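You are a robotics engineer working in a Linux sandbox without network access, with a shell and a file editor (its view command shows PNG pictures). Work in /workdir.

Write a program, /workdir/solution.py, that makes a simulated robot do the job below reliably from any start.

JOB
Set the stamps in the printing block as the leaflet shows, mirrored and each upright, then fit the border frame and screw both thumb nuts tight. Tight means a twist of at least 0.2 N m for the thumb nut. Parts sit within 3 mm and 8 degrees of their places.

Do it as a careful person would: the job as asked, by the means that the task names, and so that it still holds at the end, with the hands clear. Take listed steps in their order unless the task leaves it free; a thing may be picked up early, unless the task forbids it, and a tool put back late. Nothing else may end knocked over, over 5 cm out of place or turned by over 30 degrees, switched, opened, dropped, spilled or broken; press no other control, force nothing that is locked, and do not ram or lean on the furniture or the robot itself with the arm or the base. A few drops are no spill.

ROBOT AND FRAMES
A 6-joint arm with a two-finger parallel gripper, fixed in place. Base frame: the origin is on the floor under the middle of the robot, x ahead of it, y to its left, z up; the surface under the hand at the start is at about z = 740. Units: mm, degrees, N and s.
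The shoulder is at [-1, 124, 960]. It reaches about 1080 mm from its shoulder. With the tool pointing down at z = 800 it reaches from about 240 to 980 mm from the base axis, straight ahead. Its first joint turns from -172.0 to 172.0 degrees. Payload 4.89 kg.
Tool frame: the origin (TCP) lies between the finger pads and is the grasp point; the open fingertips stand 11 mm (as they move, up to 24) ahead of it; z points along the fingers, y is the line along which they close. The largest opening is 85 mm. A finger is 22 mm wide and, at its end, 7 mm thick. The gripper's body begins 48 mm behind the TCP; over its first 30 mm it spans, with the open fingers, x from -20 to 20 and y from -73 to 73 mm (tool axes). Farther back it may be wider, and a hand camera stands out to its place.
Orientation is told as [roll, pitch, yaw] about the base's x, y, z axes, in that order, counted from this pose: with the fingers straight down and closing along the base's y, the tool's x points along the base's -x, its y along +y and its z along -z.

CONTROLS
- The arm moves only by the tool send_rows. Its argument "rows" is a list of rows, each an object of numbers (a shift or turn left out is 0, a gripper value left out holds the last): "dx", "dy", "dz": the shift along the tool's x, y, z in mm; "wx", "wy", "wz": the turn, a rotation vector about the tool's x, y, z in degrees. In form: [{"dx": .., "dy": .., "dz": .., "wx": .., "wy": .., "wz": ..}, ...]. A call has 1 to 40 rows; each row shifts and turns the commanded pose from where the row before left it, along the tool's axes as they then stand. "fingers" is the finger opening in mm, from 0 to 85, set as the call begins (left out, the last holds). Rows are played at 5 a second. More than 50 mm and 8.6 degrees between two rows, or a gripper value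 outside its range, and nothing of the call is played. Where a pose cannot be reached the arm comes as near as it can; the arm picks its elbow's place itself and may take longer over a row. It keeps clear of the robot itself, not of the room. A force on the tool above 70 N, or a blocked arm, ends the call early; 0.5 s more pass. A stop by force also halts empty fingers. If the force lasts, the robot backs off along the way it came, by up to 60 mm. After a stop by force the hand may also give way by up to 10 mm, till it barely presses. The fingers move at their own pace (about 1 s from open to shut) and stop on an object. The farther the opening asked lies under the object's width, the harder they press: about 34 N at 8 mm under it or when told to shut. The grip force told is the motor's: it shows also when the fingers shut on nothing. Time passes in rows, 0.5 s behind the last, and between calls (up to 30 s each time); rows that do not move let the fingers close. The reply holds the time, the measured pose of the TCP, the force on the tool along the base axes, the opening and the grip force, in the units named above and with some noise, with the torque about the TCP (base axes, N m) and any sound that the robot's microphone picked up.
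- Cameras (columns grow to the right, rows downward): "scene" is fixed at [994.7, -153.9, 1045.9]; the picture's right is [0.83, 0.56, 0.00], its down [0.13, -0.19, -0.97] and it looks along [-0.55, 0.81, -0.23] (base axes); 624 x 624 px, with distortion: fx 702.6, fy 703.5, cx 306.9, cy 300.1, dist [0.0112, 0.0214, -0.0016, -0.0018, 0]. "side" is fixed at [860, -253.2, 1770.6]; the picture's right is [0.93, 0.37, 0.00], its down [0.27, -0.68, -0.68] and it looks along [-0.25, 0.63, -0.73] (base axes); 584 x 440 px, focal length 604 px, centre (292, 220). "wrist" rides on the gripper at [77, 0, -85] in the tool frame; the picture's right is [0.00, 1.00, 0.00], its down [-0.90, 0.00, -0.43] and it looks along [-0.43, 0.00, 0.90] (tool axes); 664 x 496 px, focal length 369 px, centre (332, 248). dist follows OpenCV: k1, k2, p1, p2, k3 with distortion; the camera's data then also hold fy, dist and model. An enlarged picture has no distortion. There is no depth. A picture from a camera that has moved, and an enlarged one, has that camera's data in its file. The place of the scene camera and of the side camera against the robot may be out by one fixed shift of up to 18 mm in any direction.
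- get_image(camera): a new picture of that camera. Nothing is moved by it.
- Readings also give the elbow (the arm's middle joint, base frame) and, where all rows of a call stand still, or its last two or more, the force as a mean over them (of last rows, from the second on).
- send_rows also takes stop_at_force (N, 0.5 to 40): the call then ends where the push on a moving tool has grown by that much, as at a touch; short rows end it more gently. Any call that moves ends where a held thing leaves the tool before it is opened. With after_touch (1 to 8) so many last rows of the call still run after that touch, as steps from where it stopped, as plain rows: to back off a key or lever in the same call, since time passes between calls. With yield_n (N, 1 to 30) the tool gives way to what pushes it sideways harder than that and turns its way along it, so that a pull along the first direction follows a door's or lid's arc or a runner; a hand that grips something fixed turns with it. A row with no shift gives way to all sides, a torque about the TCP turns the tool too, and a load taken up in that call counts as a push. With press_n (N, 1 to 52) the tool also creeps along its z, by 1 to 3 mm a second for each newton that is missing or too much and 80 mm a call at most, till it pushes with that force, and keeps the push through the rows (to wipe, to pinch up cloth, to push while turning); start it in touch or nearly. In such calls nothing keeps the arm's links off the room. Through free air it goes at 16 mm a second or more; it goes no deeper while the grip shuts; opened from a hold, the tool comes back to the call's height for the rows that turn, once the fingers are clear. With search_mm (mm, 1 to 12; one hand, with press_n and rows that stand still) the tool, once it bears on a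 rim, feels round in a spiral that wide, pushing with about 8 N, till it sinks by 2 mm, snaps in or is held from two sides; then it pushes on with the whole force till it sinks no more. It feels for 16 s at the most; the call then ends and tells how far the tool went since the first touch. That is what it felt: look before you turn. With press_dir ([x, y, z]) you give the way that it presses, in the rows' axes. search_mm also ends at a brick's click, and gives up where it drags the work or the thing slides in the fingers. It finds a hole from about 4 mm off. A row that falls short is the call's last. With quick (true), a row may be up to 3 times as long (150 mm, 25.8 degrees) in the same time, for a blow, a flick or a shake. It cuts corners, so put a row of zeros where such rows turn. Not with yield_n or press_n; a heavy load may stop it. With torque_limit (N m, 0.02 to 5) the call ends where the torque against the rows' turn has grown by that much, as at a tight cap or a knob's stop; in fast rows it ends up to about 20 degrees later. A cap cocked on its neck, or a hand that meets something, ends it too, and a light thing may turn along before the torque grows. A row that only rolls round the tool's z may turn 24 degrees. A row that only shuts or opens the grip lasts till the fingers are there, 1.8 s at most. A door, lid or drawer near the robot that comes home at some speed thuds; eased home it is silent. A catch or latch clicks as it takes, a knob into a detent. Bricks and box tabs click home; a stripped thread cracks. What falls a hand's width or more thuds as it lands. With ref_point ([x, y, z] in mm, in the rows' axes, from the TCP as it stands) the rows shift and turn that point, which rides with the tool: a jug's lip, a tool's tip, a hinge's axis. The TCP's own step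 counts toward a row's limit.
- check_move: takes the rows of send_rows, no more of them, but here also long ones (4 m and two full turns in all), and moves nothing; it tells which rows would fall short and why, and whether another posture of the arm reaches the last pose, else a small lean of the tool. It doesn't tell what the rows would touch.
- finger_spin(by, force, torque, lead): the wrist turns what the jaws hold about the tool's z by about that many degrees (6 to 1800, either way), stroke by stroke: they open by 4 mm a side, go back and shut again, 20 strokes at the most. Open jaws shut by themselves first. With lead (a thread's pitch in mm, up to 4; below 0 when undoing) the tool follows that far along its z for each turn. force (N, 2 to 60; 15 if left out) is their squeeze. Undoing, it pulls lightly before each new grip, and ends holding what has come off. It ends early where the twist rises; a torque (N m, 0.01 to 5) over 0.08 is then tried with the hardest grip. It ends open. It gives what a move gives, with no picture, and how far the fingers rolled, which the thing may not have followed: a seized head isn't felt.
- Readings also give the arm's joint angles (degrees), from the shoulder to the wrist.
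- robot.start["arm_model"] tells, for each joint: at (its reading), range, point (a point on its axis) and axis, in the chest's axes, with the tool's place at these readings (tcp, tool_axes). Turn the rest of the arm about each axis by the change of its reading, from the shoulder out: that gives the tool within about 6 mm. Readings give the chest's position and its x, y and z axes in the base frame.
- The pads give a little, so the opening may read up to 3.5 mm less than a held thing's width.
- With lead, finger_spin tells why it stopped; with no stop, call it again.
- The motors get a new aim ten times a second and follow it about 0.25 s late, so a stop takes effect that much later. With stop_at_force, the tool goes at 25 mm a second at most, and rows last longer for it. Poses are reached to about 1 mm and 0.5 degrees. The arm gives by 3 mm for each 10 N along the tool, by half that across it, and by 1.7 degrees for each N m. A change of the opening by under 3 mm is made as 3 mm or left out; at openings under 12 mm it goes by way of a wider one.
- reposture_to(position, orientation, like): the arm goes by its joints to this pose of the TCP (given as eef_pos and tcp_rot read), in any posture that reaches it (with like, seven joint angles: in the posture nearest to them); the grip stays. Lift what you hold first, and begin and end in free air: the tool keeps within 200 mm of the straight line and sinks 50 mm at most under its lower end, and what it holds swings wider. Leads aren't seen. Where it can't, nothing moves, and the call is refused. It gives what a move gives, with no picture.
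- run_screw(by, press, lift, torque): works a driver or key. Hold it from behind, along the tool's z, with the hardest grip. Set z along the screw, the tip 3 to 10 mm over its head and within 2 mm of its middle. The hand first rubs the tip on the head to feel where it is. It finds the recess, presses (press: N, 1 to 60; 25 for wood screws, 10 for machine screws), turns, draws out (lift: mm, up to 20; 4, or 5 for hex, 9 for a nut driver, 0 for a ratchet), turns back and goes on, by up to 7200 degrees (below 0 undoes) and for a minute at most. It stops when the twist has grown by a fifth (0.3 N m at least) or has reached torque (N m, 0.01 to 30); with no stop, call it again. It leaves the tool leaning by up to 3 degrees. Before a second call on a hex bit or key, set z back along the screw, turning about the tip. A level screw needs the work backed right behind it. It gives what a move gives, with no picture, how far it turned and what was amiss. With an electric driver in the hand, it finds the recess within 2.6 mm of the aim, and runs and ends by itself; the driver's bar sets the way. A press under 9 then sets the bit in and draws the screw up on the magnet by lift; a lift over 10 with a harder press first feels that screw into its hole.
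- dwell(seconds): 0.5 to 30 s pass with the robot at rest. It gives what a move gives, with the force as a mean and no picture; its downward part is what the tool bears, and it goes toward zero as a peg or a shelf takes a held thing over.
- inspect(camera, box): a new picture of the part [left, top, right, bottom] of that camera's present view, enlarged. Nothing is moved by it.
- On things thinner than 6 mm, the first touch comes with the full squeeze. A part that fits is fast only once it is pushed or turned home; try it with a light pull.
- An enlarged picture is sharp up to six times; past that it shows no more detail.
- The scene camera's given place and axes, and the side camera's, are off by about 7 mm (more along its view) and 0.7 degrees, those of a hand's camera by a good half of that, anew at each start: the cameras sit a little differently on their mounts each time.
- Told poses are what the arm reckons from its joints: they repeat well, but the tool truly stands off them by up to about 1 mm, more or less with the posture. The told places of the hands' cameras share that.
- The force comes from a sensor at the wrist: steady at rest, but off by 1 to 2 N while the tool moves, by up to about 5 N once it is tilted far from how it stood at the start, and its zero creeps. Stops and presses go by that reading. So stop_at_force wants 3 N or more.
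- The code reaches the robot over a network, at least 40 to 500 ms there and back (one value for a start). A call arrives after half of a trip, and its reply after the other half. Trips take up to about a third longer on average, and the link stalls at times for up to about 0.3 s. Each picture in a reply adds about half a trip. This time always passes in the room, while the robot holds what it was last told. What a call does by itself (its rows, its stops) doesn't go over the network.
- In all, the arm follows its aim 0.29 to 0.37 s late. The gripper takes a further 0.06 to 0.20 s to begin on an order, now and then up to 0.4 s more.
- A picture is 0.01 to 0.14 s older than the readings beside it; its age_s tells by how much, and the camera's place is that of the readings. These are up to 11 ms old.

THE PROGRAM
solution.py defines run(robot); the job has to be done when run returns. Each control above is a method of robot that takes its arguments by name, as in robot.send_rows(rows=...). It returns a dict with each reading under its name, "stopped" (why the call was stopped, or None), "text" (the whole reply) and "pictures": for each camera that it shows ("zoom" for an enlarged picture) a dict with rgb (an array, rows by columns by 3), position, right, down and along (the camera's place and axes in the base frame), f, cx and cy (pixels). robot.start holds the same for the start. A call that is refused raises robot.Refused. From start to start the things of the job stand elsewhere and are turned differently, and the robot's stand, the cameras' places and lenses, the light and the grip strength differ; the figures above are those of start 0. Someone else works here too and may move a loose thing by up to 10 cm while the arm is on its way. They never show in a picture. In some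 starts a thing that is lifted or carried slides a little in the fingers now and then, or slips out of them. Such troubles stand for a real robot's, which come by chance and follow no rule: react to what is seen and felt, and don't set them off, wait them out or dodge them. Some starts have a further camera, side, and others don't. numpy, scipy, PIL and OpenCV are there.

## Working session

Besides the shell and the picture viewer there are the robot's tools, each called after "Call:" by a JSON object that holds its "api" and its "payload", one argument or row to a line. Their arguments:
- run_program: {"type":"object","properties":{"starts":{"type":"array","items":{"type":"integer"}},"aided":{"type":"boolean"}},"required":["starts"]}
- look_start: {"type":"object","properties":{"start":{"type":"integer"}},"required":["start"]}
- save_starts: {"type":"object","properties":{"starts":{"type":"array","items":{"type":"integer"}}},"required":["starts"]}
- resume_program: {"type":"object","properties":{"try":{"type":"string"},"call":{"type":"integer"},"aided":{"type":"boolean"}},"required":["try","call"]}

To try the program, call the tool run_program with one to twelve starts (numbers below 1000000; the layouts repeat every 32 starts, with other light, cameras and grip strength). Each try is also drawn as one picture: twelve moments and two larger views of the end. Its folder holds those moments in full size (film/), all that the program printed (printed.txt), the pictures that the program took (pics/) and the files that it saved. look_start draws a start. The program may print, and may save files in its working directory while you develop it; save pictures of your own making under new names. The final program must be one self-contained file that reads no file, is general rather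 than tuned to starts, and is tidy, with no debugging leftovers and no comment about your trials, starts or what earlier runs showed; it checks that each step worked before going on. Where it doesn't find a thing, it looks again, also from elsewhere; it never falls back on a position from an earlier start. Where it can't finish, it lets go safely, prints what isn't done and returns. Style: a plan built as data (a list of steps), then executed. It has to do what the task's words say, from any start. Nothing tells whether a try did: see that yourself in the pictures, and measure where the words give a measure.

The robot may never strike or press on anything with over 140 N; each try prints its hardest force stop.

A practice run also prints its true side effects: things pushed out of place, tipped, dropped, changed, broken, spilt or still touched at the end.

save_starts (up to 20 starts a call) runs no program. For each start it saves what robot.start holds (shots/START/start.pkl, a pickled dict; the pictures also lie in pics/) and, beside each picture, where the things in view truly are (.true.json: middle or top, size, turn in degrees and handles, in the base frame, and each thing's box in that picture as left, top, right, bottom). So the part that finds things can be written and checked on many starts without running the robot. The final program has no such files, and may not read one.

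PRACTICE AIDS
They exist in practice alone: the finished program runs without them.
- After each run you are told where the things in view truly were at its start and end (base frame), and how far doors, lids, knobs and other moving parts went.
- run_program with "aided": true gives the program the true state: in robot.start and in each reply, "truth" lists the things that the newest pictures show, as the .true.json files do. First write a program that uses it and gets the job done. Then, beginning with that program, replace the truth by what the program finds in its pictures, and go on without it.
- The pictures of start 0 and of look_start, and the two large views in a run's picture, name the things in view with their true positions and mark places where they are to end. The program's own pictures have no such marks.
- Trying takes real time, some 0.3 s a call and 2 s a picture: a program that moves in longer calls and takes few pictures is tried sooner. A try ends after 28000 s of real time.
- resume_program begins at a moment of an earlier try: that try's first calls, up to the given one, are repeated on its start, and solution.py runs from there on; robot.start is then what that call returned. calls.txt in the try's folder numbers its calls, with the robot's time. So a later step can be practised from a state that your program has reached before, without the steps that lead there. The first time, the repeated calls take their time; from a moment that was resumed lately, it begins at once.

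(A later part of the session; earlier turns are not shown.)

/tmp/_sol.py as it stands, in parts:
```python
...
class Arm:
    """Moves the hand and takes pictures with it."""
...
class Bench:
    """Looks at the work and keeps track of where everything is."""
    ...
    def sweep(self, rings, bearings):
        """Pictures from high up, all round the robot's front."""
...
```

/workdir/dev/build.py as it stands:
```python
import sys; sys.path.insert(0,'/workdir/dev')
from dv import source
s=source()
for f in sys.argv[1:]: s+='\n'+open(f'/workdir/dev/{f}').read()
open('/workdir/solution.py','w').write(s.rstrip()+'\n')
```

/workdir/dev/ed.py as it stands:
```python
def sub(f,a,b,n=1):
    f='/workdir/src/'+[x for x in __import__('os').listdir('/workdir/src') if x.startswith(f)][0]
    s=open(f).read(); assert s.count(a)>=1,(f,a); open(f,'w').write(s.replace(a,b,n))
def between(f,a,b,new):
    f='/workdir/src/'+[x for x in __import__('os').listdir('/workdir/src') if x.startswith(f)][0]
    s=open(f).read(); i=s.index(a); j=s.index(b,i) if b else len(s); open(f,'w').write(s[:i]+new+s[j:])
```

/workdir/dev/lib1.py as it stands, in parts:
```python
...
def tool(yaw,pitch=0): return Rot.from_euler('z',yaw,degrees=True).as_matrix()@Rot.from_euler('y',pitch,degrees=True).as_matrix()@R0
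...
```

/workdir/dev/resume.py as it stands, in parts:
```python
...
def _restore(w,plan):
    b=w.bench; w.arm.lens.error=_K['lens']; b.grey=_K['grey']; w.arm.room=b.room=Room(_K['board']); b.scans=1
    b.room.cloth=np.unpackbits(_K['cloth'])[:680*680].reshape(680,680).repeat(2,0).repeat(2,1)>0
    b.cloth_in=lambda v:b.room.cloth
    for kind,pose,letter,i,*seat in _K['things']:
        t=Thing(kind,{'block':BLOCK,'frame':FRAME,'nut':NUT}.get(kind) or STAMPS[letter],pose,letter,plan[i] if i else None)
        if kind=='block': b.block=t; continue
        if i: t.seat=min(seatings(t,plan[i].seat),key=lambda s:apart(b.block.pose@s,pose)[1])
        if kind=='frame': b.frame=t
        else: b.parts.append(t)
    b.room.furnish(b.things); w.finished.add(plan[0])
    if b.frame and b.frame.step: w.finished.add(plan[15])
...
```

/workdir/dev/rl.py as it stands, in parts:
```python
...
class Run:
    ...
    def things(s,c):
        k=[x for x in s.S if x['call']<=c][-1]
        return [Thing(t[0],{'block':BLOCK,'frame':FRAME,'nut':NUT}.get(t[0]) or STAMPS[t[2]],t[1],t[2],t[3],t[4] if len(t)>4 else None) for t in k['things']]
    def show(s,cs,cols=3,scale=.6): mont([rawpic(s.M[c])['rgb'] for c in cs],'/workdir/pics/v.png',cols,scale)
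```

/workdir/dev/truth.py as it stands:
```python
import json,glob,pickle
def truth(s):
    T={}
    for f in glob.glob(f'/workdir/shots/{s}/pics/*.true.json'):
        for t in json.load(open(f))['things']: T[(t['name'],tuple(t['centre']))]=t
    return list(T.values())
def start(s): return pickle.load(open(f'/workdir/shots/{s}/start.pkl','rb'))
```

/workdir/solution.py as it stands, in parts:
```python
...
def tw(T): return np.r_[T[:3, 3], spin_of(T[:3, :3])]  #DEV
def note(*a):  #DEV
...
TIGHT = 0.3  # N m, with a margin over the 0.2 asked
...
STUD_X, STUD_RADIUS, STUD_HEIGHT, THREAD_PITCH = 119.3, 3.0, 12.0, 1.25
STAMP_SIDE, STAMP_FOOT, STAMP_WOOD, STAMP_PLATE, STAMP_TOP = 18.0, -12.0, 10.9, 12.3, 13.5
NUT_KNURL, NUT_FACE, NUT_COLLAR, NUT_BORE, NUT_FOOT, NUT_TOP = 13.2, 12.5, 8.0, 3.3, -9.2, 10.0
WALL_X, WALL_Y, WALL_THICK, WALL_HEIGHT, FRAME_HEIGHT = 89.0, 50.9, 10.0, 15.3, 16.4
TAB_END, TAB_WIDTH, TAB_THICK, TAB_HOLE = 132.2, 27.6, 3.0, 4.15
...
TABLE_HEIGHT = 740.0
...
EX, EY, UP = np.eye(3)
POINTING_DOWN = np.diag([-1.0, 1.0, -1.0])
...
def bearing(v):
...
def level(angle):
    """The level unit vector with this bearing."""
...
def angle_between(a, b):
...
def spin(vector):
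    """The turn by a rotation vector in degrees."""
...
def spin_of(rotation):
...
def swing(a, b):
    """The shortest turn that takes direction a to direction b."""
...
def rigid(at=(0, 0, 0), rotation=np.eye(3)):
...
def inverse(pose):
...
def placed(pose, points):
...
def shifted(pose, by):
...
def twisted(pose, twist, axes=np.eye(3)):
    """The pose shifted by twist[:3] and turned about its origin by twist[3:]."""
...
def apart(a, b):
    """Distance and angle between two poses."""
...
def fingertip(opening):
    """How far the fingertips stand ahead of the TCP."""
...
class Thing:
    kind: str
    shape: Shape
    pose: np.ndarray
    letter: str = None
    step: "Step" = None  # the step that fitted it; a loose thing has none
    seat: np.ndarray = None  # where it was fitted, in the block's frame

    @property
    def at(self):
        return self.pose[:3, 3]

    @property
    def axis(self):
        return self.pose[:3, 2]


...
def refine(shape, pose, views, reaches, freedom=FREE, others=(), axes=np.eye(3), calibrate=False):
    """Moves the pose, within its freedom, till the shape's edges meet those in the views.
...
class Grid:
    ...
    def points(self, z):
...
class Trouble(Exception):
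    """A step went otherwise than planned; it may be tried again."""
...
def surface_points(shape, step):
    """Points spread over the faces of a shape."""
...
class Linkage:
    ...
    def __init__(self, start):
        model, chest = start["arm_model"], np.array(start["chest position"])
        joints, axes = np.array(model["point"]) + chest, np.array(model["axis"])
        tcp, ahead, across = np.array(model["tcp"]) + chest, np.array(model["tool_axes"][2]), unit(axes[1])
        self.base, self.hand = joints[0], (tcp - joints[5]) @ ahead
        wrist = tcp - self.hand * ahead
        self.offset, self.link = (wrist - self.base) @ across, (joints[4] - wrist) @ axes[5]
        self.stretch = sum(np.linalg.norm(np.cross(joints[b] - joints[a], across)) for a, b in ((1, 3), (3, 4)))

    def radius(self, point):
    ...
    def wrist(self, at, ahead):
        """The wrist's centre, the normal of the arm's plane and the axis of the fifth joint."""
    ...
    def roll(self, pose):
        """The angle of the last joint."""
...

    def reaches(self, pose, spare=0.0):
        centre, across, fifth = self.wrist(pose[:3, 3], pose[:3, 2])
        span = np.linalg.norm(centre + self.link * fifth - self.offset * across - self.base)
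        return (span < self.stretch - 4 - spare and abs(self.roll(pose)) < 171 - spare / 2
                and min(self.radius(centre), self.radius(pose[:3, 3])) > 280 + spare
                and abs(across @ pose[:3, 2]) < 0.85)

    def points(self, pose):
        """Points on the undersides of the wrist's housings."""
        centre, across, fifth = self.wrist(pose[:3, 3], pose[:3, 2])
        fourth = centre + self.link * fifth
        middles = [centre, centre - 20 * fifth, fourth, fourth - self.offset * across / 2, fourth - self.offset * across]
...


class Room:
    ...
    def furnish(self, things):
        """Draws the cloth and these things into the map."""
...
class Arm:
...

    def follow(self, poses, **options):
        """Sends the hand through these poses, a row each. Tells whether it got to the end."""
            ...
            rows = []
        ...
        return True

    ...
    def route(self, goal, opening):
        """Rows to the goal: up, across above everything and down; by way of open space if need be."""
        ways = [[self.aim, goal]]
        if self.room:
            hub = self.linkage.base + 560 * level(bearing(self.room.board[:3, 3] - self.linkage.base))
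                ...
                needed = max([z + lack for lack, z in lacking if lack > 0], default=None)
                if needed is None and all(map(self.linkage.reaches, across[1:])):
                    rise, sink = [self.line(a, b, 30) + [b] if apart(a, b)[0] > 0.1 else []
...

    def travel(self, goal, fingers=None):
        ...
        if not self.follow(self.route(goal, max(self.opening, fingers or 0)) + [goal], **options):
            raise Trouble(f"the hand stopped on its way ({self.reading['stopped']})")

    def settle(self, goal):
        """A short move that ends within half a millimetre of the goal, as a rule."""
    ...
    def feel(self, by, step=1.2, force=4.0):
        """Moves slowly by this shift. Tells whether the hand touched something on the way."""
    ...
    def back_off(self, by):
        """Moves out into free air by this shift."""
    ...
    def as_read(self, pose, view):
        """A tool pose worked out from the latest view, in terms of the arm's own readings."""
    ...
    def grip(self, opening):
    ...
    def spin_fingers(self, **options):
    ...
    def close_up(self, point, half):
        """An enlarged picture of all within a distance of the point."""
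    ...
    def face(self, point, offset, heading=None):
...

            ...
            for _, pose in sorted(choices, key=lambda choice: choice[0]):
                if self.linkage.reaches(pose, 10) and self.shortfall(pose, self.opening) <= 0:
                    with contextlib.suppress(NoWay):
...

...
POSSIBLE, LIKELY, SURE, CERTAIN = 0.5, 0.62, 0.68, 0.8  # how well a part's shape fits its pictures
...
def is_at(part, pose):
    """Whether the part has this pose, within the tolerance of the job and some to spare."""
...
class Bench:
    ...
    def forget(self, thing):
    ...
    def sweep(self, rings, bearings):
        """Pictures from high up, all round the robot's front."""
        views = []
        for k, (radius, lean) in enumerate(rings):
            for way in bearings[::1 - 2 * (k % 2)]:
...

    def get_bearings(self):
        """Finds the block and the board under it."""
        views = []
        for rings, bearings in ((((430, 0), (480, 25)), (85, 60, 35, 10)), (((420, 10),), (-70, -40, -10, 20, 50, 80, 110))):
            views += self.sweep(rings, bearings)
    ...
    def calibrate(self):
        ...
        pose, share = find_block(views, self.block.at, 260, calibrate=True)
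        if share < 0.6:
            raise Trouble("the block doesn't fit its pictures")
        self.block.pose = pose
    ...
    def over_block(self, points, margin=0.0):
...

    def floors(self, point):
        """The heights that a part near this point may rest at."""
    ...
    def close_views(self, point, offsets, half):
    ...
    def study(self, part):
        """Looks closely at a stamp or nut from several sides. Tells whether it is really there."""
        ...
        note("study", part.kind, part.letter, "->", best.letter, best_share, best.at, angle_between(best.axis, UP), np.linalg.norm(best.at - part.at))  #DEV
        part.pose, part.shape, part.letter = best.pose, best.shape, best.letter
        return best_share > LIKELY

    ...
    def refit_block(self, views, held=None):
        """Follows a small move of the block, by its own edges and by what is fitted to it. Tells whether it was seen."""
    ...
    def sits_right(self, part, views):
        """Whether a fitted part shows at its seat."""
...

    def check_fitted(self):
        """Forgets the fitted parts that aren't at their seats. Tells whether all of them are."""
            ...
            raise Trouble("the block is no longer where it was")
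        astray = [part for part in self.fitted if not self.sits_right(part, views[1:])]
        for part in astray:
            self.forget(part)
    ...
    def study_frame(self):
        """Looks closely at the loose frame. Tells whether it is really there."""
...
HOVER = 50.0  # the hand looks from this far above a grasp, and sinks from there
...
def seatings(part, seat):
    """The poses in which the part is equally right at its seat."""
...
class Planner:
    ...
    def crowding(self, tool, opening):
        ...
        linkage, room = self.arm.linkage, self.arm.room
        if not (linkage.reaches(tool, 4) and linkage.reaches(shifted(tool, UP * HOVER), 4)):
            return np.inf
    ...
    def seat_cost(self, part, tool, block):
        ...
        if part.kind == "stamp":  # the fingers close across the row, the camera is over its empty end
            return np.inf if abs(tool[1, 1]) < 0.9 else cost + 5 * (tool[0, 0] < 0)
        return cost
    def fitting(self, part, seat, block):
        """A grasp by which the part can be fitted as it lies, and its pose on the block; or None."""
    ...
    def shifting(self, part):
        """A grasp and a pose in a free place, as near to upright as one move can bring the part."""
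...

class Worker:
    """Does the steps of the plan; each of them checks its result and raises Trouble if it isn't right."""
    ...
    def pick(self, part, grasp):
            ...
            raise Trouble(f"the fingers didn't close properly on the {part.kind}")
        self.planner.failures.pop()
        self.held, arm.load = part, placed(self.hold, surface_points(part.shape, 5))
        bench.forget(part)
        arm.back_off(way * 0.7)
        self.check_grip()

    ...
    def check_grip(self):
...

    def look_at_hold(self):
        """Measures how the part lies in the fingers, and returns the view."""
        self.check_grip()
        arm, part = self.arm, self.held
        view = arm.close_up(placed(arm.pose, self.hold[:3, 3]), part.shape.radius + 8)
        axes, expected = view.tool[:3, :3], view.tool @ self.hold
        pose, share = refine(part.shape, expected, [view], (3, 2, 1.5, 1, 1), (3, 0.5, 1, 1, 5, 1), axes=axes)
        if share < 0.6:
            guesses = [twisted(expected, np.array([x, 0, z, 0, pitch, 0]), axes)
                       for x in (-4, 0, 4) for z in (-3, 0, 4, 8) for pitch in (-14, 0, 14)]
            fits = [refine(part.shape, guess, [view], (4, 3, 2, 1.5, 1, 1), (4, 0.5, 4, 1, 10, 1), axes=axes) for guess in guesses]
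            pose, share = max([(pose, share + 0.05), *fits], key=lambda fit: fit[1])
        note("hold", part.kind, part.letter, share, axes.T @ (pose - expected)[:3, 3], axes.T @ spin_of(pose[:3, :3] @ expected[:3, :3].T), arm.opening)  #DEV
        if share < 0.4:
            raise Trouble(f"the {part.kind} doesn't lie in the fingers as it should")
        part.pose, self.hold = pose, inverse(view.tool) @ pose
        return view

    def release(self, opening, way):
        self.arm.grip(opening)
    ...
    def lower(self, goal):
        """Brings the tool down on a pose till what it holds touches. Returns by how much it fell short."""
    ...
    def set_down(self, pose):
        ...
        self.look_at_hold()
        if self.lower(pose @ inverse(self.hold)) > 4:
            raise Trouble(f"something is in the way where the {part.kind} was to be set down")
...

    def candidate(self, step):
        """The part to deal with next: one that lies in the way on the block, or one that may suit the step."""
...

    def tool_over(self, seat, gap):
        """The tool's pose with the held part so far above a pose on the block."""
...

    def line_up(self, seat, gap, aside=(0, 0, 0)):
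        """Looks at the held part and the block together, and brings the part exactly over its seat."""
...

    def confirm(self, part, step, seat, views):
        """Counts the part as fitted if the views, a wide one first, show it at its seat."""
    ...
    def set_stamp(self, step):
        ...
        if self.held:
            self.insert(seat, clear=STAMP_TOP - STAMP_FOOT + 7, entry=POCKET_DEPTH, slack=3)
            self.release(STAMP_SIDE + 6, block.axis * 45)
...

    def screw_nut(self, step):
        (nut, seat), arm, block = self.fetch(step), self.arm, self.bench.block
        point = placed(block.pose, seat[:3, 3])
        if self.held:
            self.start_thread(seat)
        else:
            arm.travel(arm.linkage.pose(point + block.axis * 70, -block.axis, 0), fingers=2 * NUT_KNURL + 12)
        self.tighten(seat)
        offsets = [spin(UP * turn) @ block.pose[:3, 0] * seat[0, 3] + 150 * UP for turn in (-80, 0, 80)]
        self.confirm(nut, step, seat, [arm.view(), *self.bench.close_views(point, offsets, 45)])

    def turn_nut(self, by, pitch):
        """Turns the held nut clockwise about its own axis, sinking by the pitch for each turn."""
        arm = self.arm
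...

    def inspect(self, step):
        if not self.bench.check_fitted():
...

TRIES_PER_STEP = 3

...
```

```bash
cd /workdir; cp -r src /tmp/src_ctx3; cat > /tmp/e1.py <<'E'
import sys; sys.path.insert(0,'/workdir/dev')
from ed import *
# --- arm
sub('p4','''        self.stretch = sum(np.linalg.norm(np.cross(joints[b] - joints[a], across)) for a, b in ((1, 3), (3, 4)))
''','''        self.upper, self.fore = [np.linalg.norm(np.cross(joints[b] - joints[a], across)) for a, b in ((1, 3), (3, 4))]
        self.wariness = 0.0  # grows each time the arm falls short of a pose
''')
between('p4','    def reaches(self, pose, spare=0.0):','    def points(self, pose):','''    def leeway(self, pose):
        """Roughly how many millimetres the pose lies within the arm's reach, clear of the robot's body."""
        at, ahead = pose[:3, 3], pose[:3, 2]
        centre, across, fifth = self.wrist(at, ahead)
        to_fourth = centre + self.link * fifth - self.offset * across - self.base
        span = np.linalg.norm(to_fourth)
        bend = math.acos(np.clip((self.upper ** 2 + span ** 2 - self.fore ** 2) / (2 * self.upper * span), -1, 1))
        lean = angle_between(to_fourth, UP) - math.degrees(bend)
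        least_lean = np.interp(bearing(at - self.base), (30, 60, 85, 110, 140), (-22, -17, -14, -7, 2))
        inner = min(self.radius(centre) - 280, self.radius(at) - 280, 5 * (lean - least_lean))
        return min(self.upper + self.fore - 4 - span, inner - self.wariness,
                   2 * (171 - abs(self.roll(pose))), 200 * (0.85 - abs(across @ ahead)))

''')
sub('p4','''        ways = [[self.aim, goal]]
''','''        ways, least = [[self.aim, goal]], min(0.0, self.linkage.leeway(self.aim) - 1)
''')
sub('p4','all(map(self.linkage.reaches, across[1:]))','min(map(self.linkage.leeway, across)) > least')
sub('p4','''            raise Trouble(f"the hand stopped on its way ({self.reading['stopped']})")''','''            if not self.reading["stopped"]:
                self.linkage.wariness += 15
            raise Trouble(f"the hand stopped on its way ({self.reading['stopped'] or 'out of reach'})")''')
sub('p4','self.linkage.reaches(pose, 10) and','self.linkage.leeway(pose) > 10 and')
sub('p4','''    def follow(self, poses, **options):''','''    def twist(self, axis):
        """The torque on the tool about an axis through the TCP."""
        return float(np.dot(self.reading["moment"], axis))

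    def follow(self, poses, **options):''')
sub('p6','if not (linkage.reaches(tool, 4) and linkage.reaches(shifted(tool, UP * HOVER), 4)):','if min(linkage.leeway(tool), linkage.leeway(shifted(tool, UP * HOVER))) < 4:')
sub('p6','cost + 5 * (tool[0, 0] < 0)','cost + 10 * (tool[0, 0] < 0)')
# --- bench
between('p5','        views = []\n        for k, (radius, lean) in enumerate(rings):','    def get_bearings','''        arm, base, views = self.arm, self.arm.linkage.base, []
        for k, (radius, lean) in enumerate(rings):
            for way in bearings[::1 - 2 * (k % 2)]:
                now = bearing(arm.aim[:3, 3] - base)
                for via in np.linspace(now, way, 2 + int(abs(way - now) / 31))[bool(views):]:
                    at = base * [1, 1, 0] + radius * level(via) + UP * (TABLE_HEIGHT + 300)
                    arm.travel(rigid(at, spin(UP * via) @ spin(EY * -lean) @ POINTING_DOWN), fingers=85)
                views.append(arm.view())
        return views

''')
sub('p5','((((430, 0), (480, 25)), (85, 60, 35, 10)), (((420, 10),), (-70, -40, -10, 20, 50, 80, 110)))','((((440, -3), (510, 23)), (85, 60, 35, 10)), (((500, 5),), (-70, -40, -10, 20, 50, 80, 110)))')
sub('p5','if share < 0.6:\n            raise Trouble("the block doesn\'t fit','note("calibrated", share, tw(pose), tw(self.arm.lens.error))  #DEV\n        if share < 0.68:\n            raise Trouble("the block doesn\'t fit')
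sub('p5','''        part.pose, part.shape, part.letter = best.pose, best.shape, best.letter
        return best_share > LIKELY''','''        part.pose, part.shape, part.letter, part.studied = best.pose, best.shape, best.letter, True
        return best_share > LIKELY''')
sub('p1','''    step: "Step" = None''','''    studied: bool = False  # whether it has been looked at closely
    step: "Step" = None''')
sub('p5','''    def floors(self, point):''','''    def stud_under(self, part):
        """The x of the stud that a nut sits on, if it does."""
        x, y, _ = placed(inverse(self.block.pose), part.at)
        centred_on_it = math.hypot(abs(x) - STUD_X, y) < 3.5 and angle_between(part.axis, self.block.axis) < 12
        return math.copysign(STUD_X, x) if part.kind == "nut" and centred_on_it else None

    def floors(self, point):''')
sub('p5','''    def check_fitted(self):''','''    def views_of_seat(self, part):
        """Close views of a fitted part's seat, from outside the block."""
        point = placed(self.block.pose, part.seat[:3, 3])
        outward = bearing(point - self.block.at + self.block.pose[:3, 0])
        offsets = [110 * level(outward + turn) + 155 * UP for turn in (-80, 0, 80)]
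        return self.close_views(point, offsets, min(110, part.shape.radius + 28))

    def check_fitted(self):''')
sub('p5','''        astray = [part for part in self.fitted if not self.sits_right(part, views[1:])]''','''        astray = [part for part in self.fitted
                  if not (self.sits_right(part, views[1:]) or self.sits_right(part, self.views_of_seat(part)))]''')
# --- worker
sub('p7','''        self.planner.failures.pop()
        self.held, arm.load = part, placed(self.hold, surface_points(part.shape, 5))
        bench.forget(part)
        arm.back_off(way * 0.7)
''','''        if arm.feel(way * 0.12, step=2, force=10) and arm.opening > width - 2.5:
            self.release(grasp.opening, way)
            raise Trouble(f"the {part.kind} is stuck")
        self.planner.failures.pop()
        self.held, arm.load = part, placed(self.hold, surface_points(part.shape, 5))
        bench.forget(part)
        arm.back_off(way * 0.6)
''')
between('p7','    def look_at_hold(self):','    def release(','''    def look_at_hold(self):
        """Measures how the part lies in the fingers, where it may have slid."""
        self.check_grip()
        arm, part, others = self.arm, self.held, self.bench.things
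        view = arm.close_up(placed(arm.pose, self.hold[:3, 3]), part.shape.radius + 8)
        axes, expected = view.tool[:3, :3], view.tool @ self.hold
        pose, share = refine(part.shape, expected, [view], (3, 2, 1.5, 1, 1), (3, 0.5, 1, 1, 5, 1), others, axes)
        if share < 0.7:
            guesses = [twisted(shifted(expected, -UP * slide), np.array([x, 0, 0, 0, pitch, 0]), axes)
                       for slide in range(0, 13, 3) for x in (-3, 0, 3) for pitch in (-14, 0, 14)]
            fits = [refine(part.shape, guess, [view], (3, 2, 1.5, 1, 1), (3, 0.5, 2, 1, 8, 1), others, axes)
                    for guess in guesses]
            pose, share = max([(pose, share + 0.1), *fits], key=lambda fit: fit[1])
        note("hold", part.kind, part.letter, share, axes.T @ (pose - expected)[:3, 3], axes.T @ spin_of(pose[:3, :3] @ expected[:3, :3].T), arm.opening)  #DEV
        if share < 0.45:
            raise Trouble(f"the {part.kind} doesn't lie in the fingers as it should")
        self.hold = inverse(view.tool) @ pose

''')
sub('p7','if self.lower(pose @ inverse(self.hold)) > 4:','if self.lower(pose @ inverse(self.hold)) > 10:')
between('p7','    def candidate(self, step):','    def tool_over','''    def seating_reached(self, part, step):
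        """The step's seat as the part lies at it, if it does; a nut need only be on its stud."""
        if (part.kind, part.letter) != (step.kind, step.letter):
            return None
        if part.kind == "nut":
            return step.seat if self.bench.stud_under(part) == step.seat[0, 3] else None
        return next((seat for seat in seatings(part, step.seat) if is_at(part, self.bench.block.pose @ seat)), None)

    def candidate(self, step):
        """The part to deal with next: one at the step's seat, one in the way on the block, or one that may suit."""
        bench = self.bench
        loose = [part for part in bench.loose() if not bench.stud_under(part)]
        seated = [part for part in bench.loose() if self.seating_reached(part, step) is not None]
        strays = [part for part in loose if bench.over_block(part.at, 5)]
        alike = [part for part in (*loose, bench.frame) if part and part.kind == step.kind]
        suitable = [part for part in alike if part.letter in (step.letter, None)]
        misread = [part for part in alike if not part.studied]
        letters = [part.letter for part in bench.parts]
        if not (choices := seated or strays or suitable or misread):
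            raise Trouble(f"no {step.kind} for this step is to be seen")
        return min(choices, key=lambda part: (part.letter != step.letter, -letters.count(part.letter), -round(part.axis[2], 1)))

    def fetch(self, step):
        """Takes the step's part, after turning it upright if need be, unless it lies at its seat already.

        Returns the part and the pose that it is to have on the block.
        """
        bench = self.bench
        for _ in range(20):
            part = self.candidate(step)
            if not (bench.study_frame() if part.kind == "frame" else bench.study(part)):
                bench.forget(part)
                raise Trouble(f"the {part.kind} is no longer where it was")
            if part is not self.candidate(step):
                continue
            bench.room.furnish(bench.others(part))
            if (seat := self.seating_reached(part, step)) is not None:
                bench.forget(part)
                return part, seat
            if (part.kind, part.letter) == (step.kind, step.letter):
                if choice := self.planner.fitting(part, step.seat, bench.block.pose):
                    self.pick(part, choice[0])
                    return part, choice[1]
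            if part.kind == "frame":
                raise Trouble("there is no room to take the frame")
            grasp, pose = self.planner.shifting(part)
            self.pick(part, grasp)
            self.set_down(pose)
        raise Trouble(f"the {step.kind} can't be brought into a fit grasp")

''')
between('p7','    def line_up(self','    def confirm(','''    def line_up(self, seat, gap):
        """Looks at the block, and brings the held part exactly over its seat."""
        view = self.arm.view()
        if not self.bench.refit_block([view], replace(self.held, pose=view.tool @ self.hold)):
            raise Trouble("the block is no longer where it was")
        goal = self.arm.as_read(self.tool_over(seat, gap), view)
        note("line up", gap, tw(inverse(self.arm.pose) @ goal))  #DEV
        if angle_between(goal[:3, 2], -self.bench.block.axis) > 7:
            raise Trouble(f"the {self.held.kind} has slid in the fingers")
        self.arm.settle(goal)
        note("  settled", tw(inverse(self.arm.pose) @ goal))  #DEV

    def insert(self, seat, clear, entry, slack):
        """Lowers the held part into its seat.

        At a gap of clear it is above all on the block, at entry it begins to go in, and within slack it is in.
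        """
        arm, block, near = self.arm, self.bench.block, entry + 3
        arm.travel(self.tool_over(seat, clear))
        for aside in ((0, 0, 0), (0, 0, 0), (0.9, 0, 0), (-0.9, 0, 0), (0, 0.9, 0), (0, -0.9, 0)):
            self.look_at_hold()
            self.line_up(seat, clear)
            if not arm.feel(block.axis * (near - clear), step=2.5):
                self.line_up(shifted(seat, aside), near)
                start = arm.pose[:3, 3]
                arm.feel(block.axis * -(near + 1), force=3.5)
                self.check_grip()
                gap = near + (arm.pose[:3, 3] - start) @ block.axis
                note("inserted", gap, arm.reading["force"], arm.reading["stopped"])  #DEV
                if gap < slack:
                    return
            else: note("met", arm.reading["force"], arm.pose[:3, 3] - self.tool_over(seat, 0)[:3, 3])  #DEV
            arm.back_off(block.axis * ((self.tool_over(seat, clear) - arm.pose)[:3, 3] @ block.axis))
        raise Trouble(f"the {self.held.kind} doesn't go into its place")

''')
sub('p7','clear=STAMP_TOP - STAMP_FOOT + 7','clear=STAMP_TOP - STAMP_FOOT + 11')
between('p7','    def screw_nut(self, step):','    def turn_nut','''    def screw_nut(self, step):
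        (nut, seat), arm, block = self.fetch(step), self.arm, self.bench.block
        nut.seat = seat
        if self.held:
            self.start_thread(seat)
        else:
            above = placed(block.pose, seat[:3, 3] + UP * 70)
            arm.travel(arm.linkage.pose(above, -block.axis, 0), fingers=NUT_OPENING)
        self.run_down(seat)
        self.tighten(seat)
        self.confirm(nut, step, seat, [arm.view(), *self.bench.views_of_seat(nut)])

''')
between('p7','    def turn_nut','    def inspect(','''    def turn_nut(self, by, step, pitch=0.0, centre=(0, 0, 0)):
        """Turns the hand clockwise about a point in it, sinking by the pitch for each turn, till the nut is tight."""
        arm = self.arm
        axis = rigid(placed(arm.pose, centre), self.bench.block.pose[:3, :3])
        angles = np.linspace(0, by, 1 + math.ceil(abs(by) / step))[1:]
        arm.follow([axis @ rigid(UP * -pitch * angle / 360, spin(UP * -angle)) @ inverse(axis) @ arm.aim
                    for angle in angles], torque_limit=TIGHT)

    def start_thread(self, seat):
        """Sets the nut on its stud and lets go of it only after a first turn, once it resists a light pull."""
        arm, block, rest = self.arm, self.bench.block, STUD_HEIGHT - TAB_THICK
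        for _ in range(3):
            self.insert(seat, clear=rest + 16, entry=rest, slack=rest + 1.5)
            turn = min(320, 160 - arm.linkage.roll(arm.pose))
            self.turn_nut(turn, 8, THREAD_PITCH, self.hold[:3, 3])
            note("started", turn, arm.reading["stopped"], arm.reading["force"], arm.opening)  #DEV
            caught = arm.feel(block.axis * 3.5, step=0.6, force=3)
            self.check_grip()
            if caught:
                note("caught", arm.reading["force"])  #DEV
                arm.grip(NUT_OPENING)
                self.held, arm.load = None, np.zeros((0, 3))
                return
            note("not caught", arm.reading["force"])  #DEV
            self.turn_nut(-turn, 8, THREAD_PITCH, self.hold[:3, 3])
            arm.back_off(block.axis * 15)
        raise Trouble("the nut doesn't catch the thread")

    def centre_on_stud(self, seat, height, rotation=None):
        """Brings the open fingers round the nut, with their tips at this height above the block."""
        arm, block = self.arm, self.bench.block
        view = arm.view()
        self.bench.refit_block([view])
        at = placed(block.pose, (*seat[:2, 3], height + fingertip(2 * NUT_KNURL)))
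        rotation = swing(view.tool[:3, 2], -block.axis) @ view.tool[:3, :3] if rotation is None else rotation
        arm.settle(arm.as_read(rigid(at, rotation), view))

    def run_down(self, seat):
        """Spins the nut down to the frame, with the fingertips just above the frame's wall."""
        for by in (1200, 1200):
            self.centre_on_stud(seat, FRAME_HEIGHT + 0.8)
            self.arm.spin_fingers(by=by, force=20, lead=0.2)
            note("spin", self.arm.reading["stopped"], self.arm.reading.get("fingers rolled"), self.arm.opening, self.arm.reading["moment"], self.arm.linkage.roll(self.arm.pose))  #DEV
            if self.arm.reading["stopped"]:
                return

    def tighten(self, seat):
        """Grips the whole head, in short strokes clear of the frame's wall, till the twist is measured twice running."""
        arm, block, held_tight = self.arm, self.bench.block, 0
        arm.back_off(block.axis * 12)
        arm.grip(NUT_OPENING)
        turns = [block.pose[:3, :3] @ spin(UP * (side + NUT_STROKE / 2)) @ POINTING_DOWN for side in (0, 180)]
        rotation = min(turns, key=lambda turn: abs(arm.linkage.roll(rigid(arm.pose[:3, 3], turn)) + NUT_STROKE / 2))
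        self.centre_on_stud(seat, FRAME_HEIGHT + 10, rotation)
        self.centre_on_stud(seat, FRAME_HEIGHT - 3, rotation)
        start = arm.aim
        for _ in range(30):
            unloaded = arm.twist(block.axis)
            arm.grip(0)
            if abs(arm.opening - 2 * NUT_KNURL) > 2.5:
                self.release(NUT_OPENING, block.axis * 45)
                raise Trouble("the nut isn't between the fingers")
            self.turn_nut(NUT_STROKE, 1.25)
            twist = abs(arm.twist(block.axis) - unloaded)
            note("twist", twist, apart(arm.pose, start)[1], arm.opening, arm.reading["force"], arm.reading["stopped"])  #DEV
            held_tight = held_tight + 1 if twist > 0.8 * TIGHT else 0
            if held_tight == 2:
                return self.release(NUT_OPENING, block.axis * 45)
            arm.grip(NUT_OPENING)
            arm.settle(start)
        raise Trouble("the nut doesn't get tight")

''')
sub('p7','''class Worker:''','''NUT_OPENING, NUT_STROKE = 2 * NUT_KNURL + 8, 50.0


class Worker:''')
sub('p7','TRIES_PER_STEP = 3','TRIES_PER_STEP = 4')
E
python3 /tmp/e1.py; sed -i 's/t\[1\],t\[2\],t\[3\],t\[4\] if/t[1],t[2],False,t[3],t[4] if/' dev/rl.py; sed -i 's/pose,letter,plan\[i\] if i else None)/pose,letter,False,plan[i] if i else None)/' dev/resume.py; grep -n "reaches(\|stretch" src/*.py dev/t12.py; cat dev/t12.py; python3 dev/build.py; python3 -m pyflakes solution.py
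```

```text
from dv import *
# offline planner test with true stamp poses
R=pickle.load(open('room.pkl','rb'))
class A: pass
def cloth(s):
    f=f'/tmp/cloth{s}.npy'
    if not os.path.exists(f):
        k=R[s]; lens=newlens(k['lens']); P=loadpics(f'011_start{s}'); b=Bench(None); bd=k['board'].copy(); bd[2,3]=748; b.room=Room(bd); b.grey=k['grey']
        np.save(f,b.cloth_in([View(p,lens,85) for t,p in P if t in('fine','coarse')]))
    return np.load(f)
plan=make_plan()
for s in map(int,sys.argv[1:]):
    k=R[s]; a=A(); a.linkage=Linkage(start(s)); bd=k['board'].copy(); bd[2,3]=748; a.room=Room(bd); a.room.cloth=cloth(s); P=Planner(a)
    things=[Thing('block',BLOCK,k['block']),Thing('frame',FRAME,k['frame'])]
    for t in truth(s):
        if 'stamp' in t['name']:
            L='*' if 'flower' in t['name'] else t['name'][7].upper()
            things.append(Thing('stamp',STAMPS[L],rigid(t['centre'],spin(UP*t['yaw'])@spin(EX*(90 if t['tilt']>60 else 0))),L))
            things[-1].pose[2,3]-=0.6*(t['tilt']<60)
    out=[];t0=time.time()
    for st in plan:
        if st.kind not in('stamp','frame'): continue
        c=[t for t in things if t.kind==st.kind and t.letter==st.letter and not t.step]
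        if not c: continue
        p=c[0]; a.room.furnish([t for t in things if t is not p]); n=''
        for _ in range(4):
            f=P.fitting(p,st.seat,k['block'])
            if f or p.kind=='frame': break
            try: g,pose=P.shifting(p)
            except Trouble: n+='!'; break
            n+=f"({angle_between((p.pose@g.tool)[:3,2],-UP):.0f}/{angle_between((pose@g.tool)[:3,2],-UP):.0f} c{P.crowding(p.pose@g.tool,g.opening):.0f})"; p.pose=pose
        if n or not f: out.append(f"{p.letter}{n}{'' if f else 'FAIL'}")
        p.pose=k['block']@st.seat; p.step=st
    print(s,' '.join(out),round(time.time()-t0),flush=True)
python3.13: No module named pyflakes
```

```bash
cd /workdir; python3 - <<'E'
import sys; sys.path.insert(0,'/workdir/dev')
from ed import *
sub('p7','held_tight = held_tight + 1 if twist > 0.8 * TIGHT else 0','held_tight = held_tight + 1 if twist > 0.8 * TIGHT or arm.reading["stopped"] else 0')
E
cat > dev/t14.py <<'E'
from dv import *
class Fake:
    def __init__(s,st): s.start=st; s.T=None; s.worst=1e9
    def send_rows(s,rows,**o):
        for r in rows:
            s.T=s.T@rigid([r['dx'],r['dy'],r['dz']],spin([r['wx'],r['wy'],r['wz']])); s.worst=min(s.worst,s.L.leeway(s.T))
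        return dict(eef_pos=s.T[:3,3],tcp_rot=Rotation.from_matrix(s.T[:3,:3]@POINTING_DOWN.T).as_euler('xyz',degrees=True),stopped=None,width=85)
for s in range(32):
    f=Fake(start(s)); a=Arm(f); f.T=a.pose; f.L=a.linkage; a.view=lambda:1; b=Bench(a); l0=a.linkage.leeway(a.pose)
    b.sweep(((440, -3), (510, 23)), (85, 60, 35, 10)); w=f.worst
    b.sweep(((500, 5),), (-70, -40, -10, 20, 50, 80, 110)); print(s,round(l0),round(w),round(f.worst),end=' | ')
E
cd dev; python3 t14.py; OMP_NUM_THREADS=1 timeout 500 python3 t12.py 1 3 4 7 9 10 13 14 19 24 29 31
```

```text
0 49 27 24 | 1 72 27 25 | 2 147 27 24 | 3 109 27 25 | 4 64 27 25 | 5 146 27 24 | 6 103 27 25 | 7 151 27 25 | 8 118 27 24 | 9 103 27 25 | 10 71 27 25 | 11 91 21 21 | 12 158 27 24 | 13 137 27 25 | 14 53 14 14 | 15 18 4 4 | 16 62 27 25 | 17 162 27 24 | 18 29 27 24 | 19 10 17 17 | 20 133 27 25 | 21 127 27 25 | 22 111 27 24 | 23 152 27 25 | 24 87 27 25 | 25 117 27 24 | 26 121 27 25 | 27 87 27 24 | 28 100 27 24 | 29 115 27 24 | 30 134 27 25 | 31 83 27 24 | 1 Y(0/0 c0)(40/50 c0) N(10/10 c0)(40/50 c0) 8
3 *(0/0 c0)(40/50 c0) E(0/0 c0)(40/50 c0) 5
4  1
7 Y(0/0 c0)(40/50 c0) 3
9 *(10/10 c0) U(10/10 c2) Y(20/20 c0) D(10/10 c0) T(10/10 c0)(40/50 c0) 3
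10  1
13 E(10/10 c0) R(0/0 c0) A(0/0 c0) D(40/50 c3) N(0/0 c0) 2
14 *(0/0 c0)(40/50 c0) D(0/0 c0)(40/50 c0) N(0/0 c0)(40/50 c0) 9
19 O(30/30 c0) Y(40/50 c0) D(10/10 c0) E(40/40 c0) V(10/10 c0) 2
24 A(0/0 c0) O(10/10 c0) D(40/50 c0) I(0/0 c0) 2
29 E(20/20 c0) R(20/20 c0) A(10/10 c0) U(10/10 c2)(40/50 c0) O(10/10 c0) I(10/10 c0) 5
31 U(40/50 c0) T(10/10 c1) V(10/10 c0) 1
```

```bash
cd /workdir; python3 dev/build.py; python3 -c "import solution"
```

```text
(no output)
```

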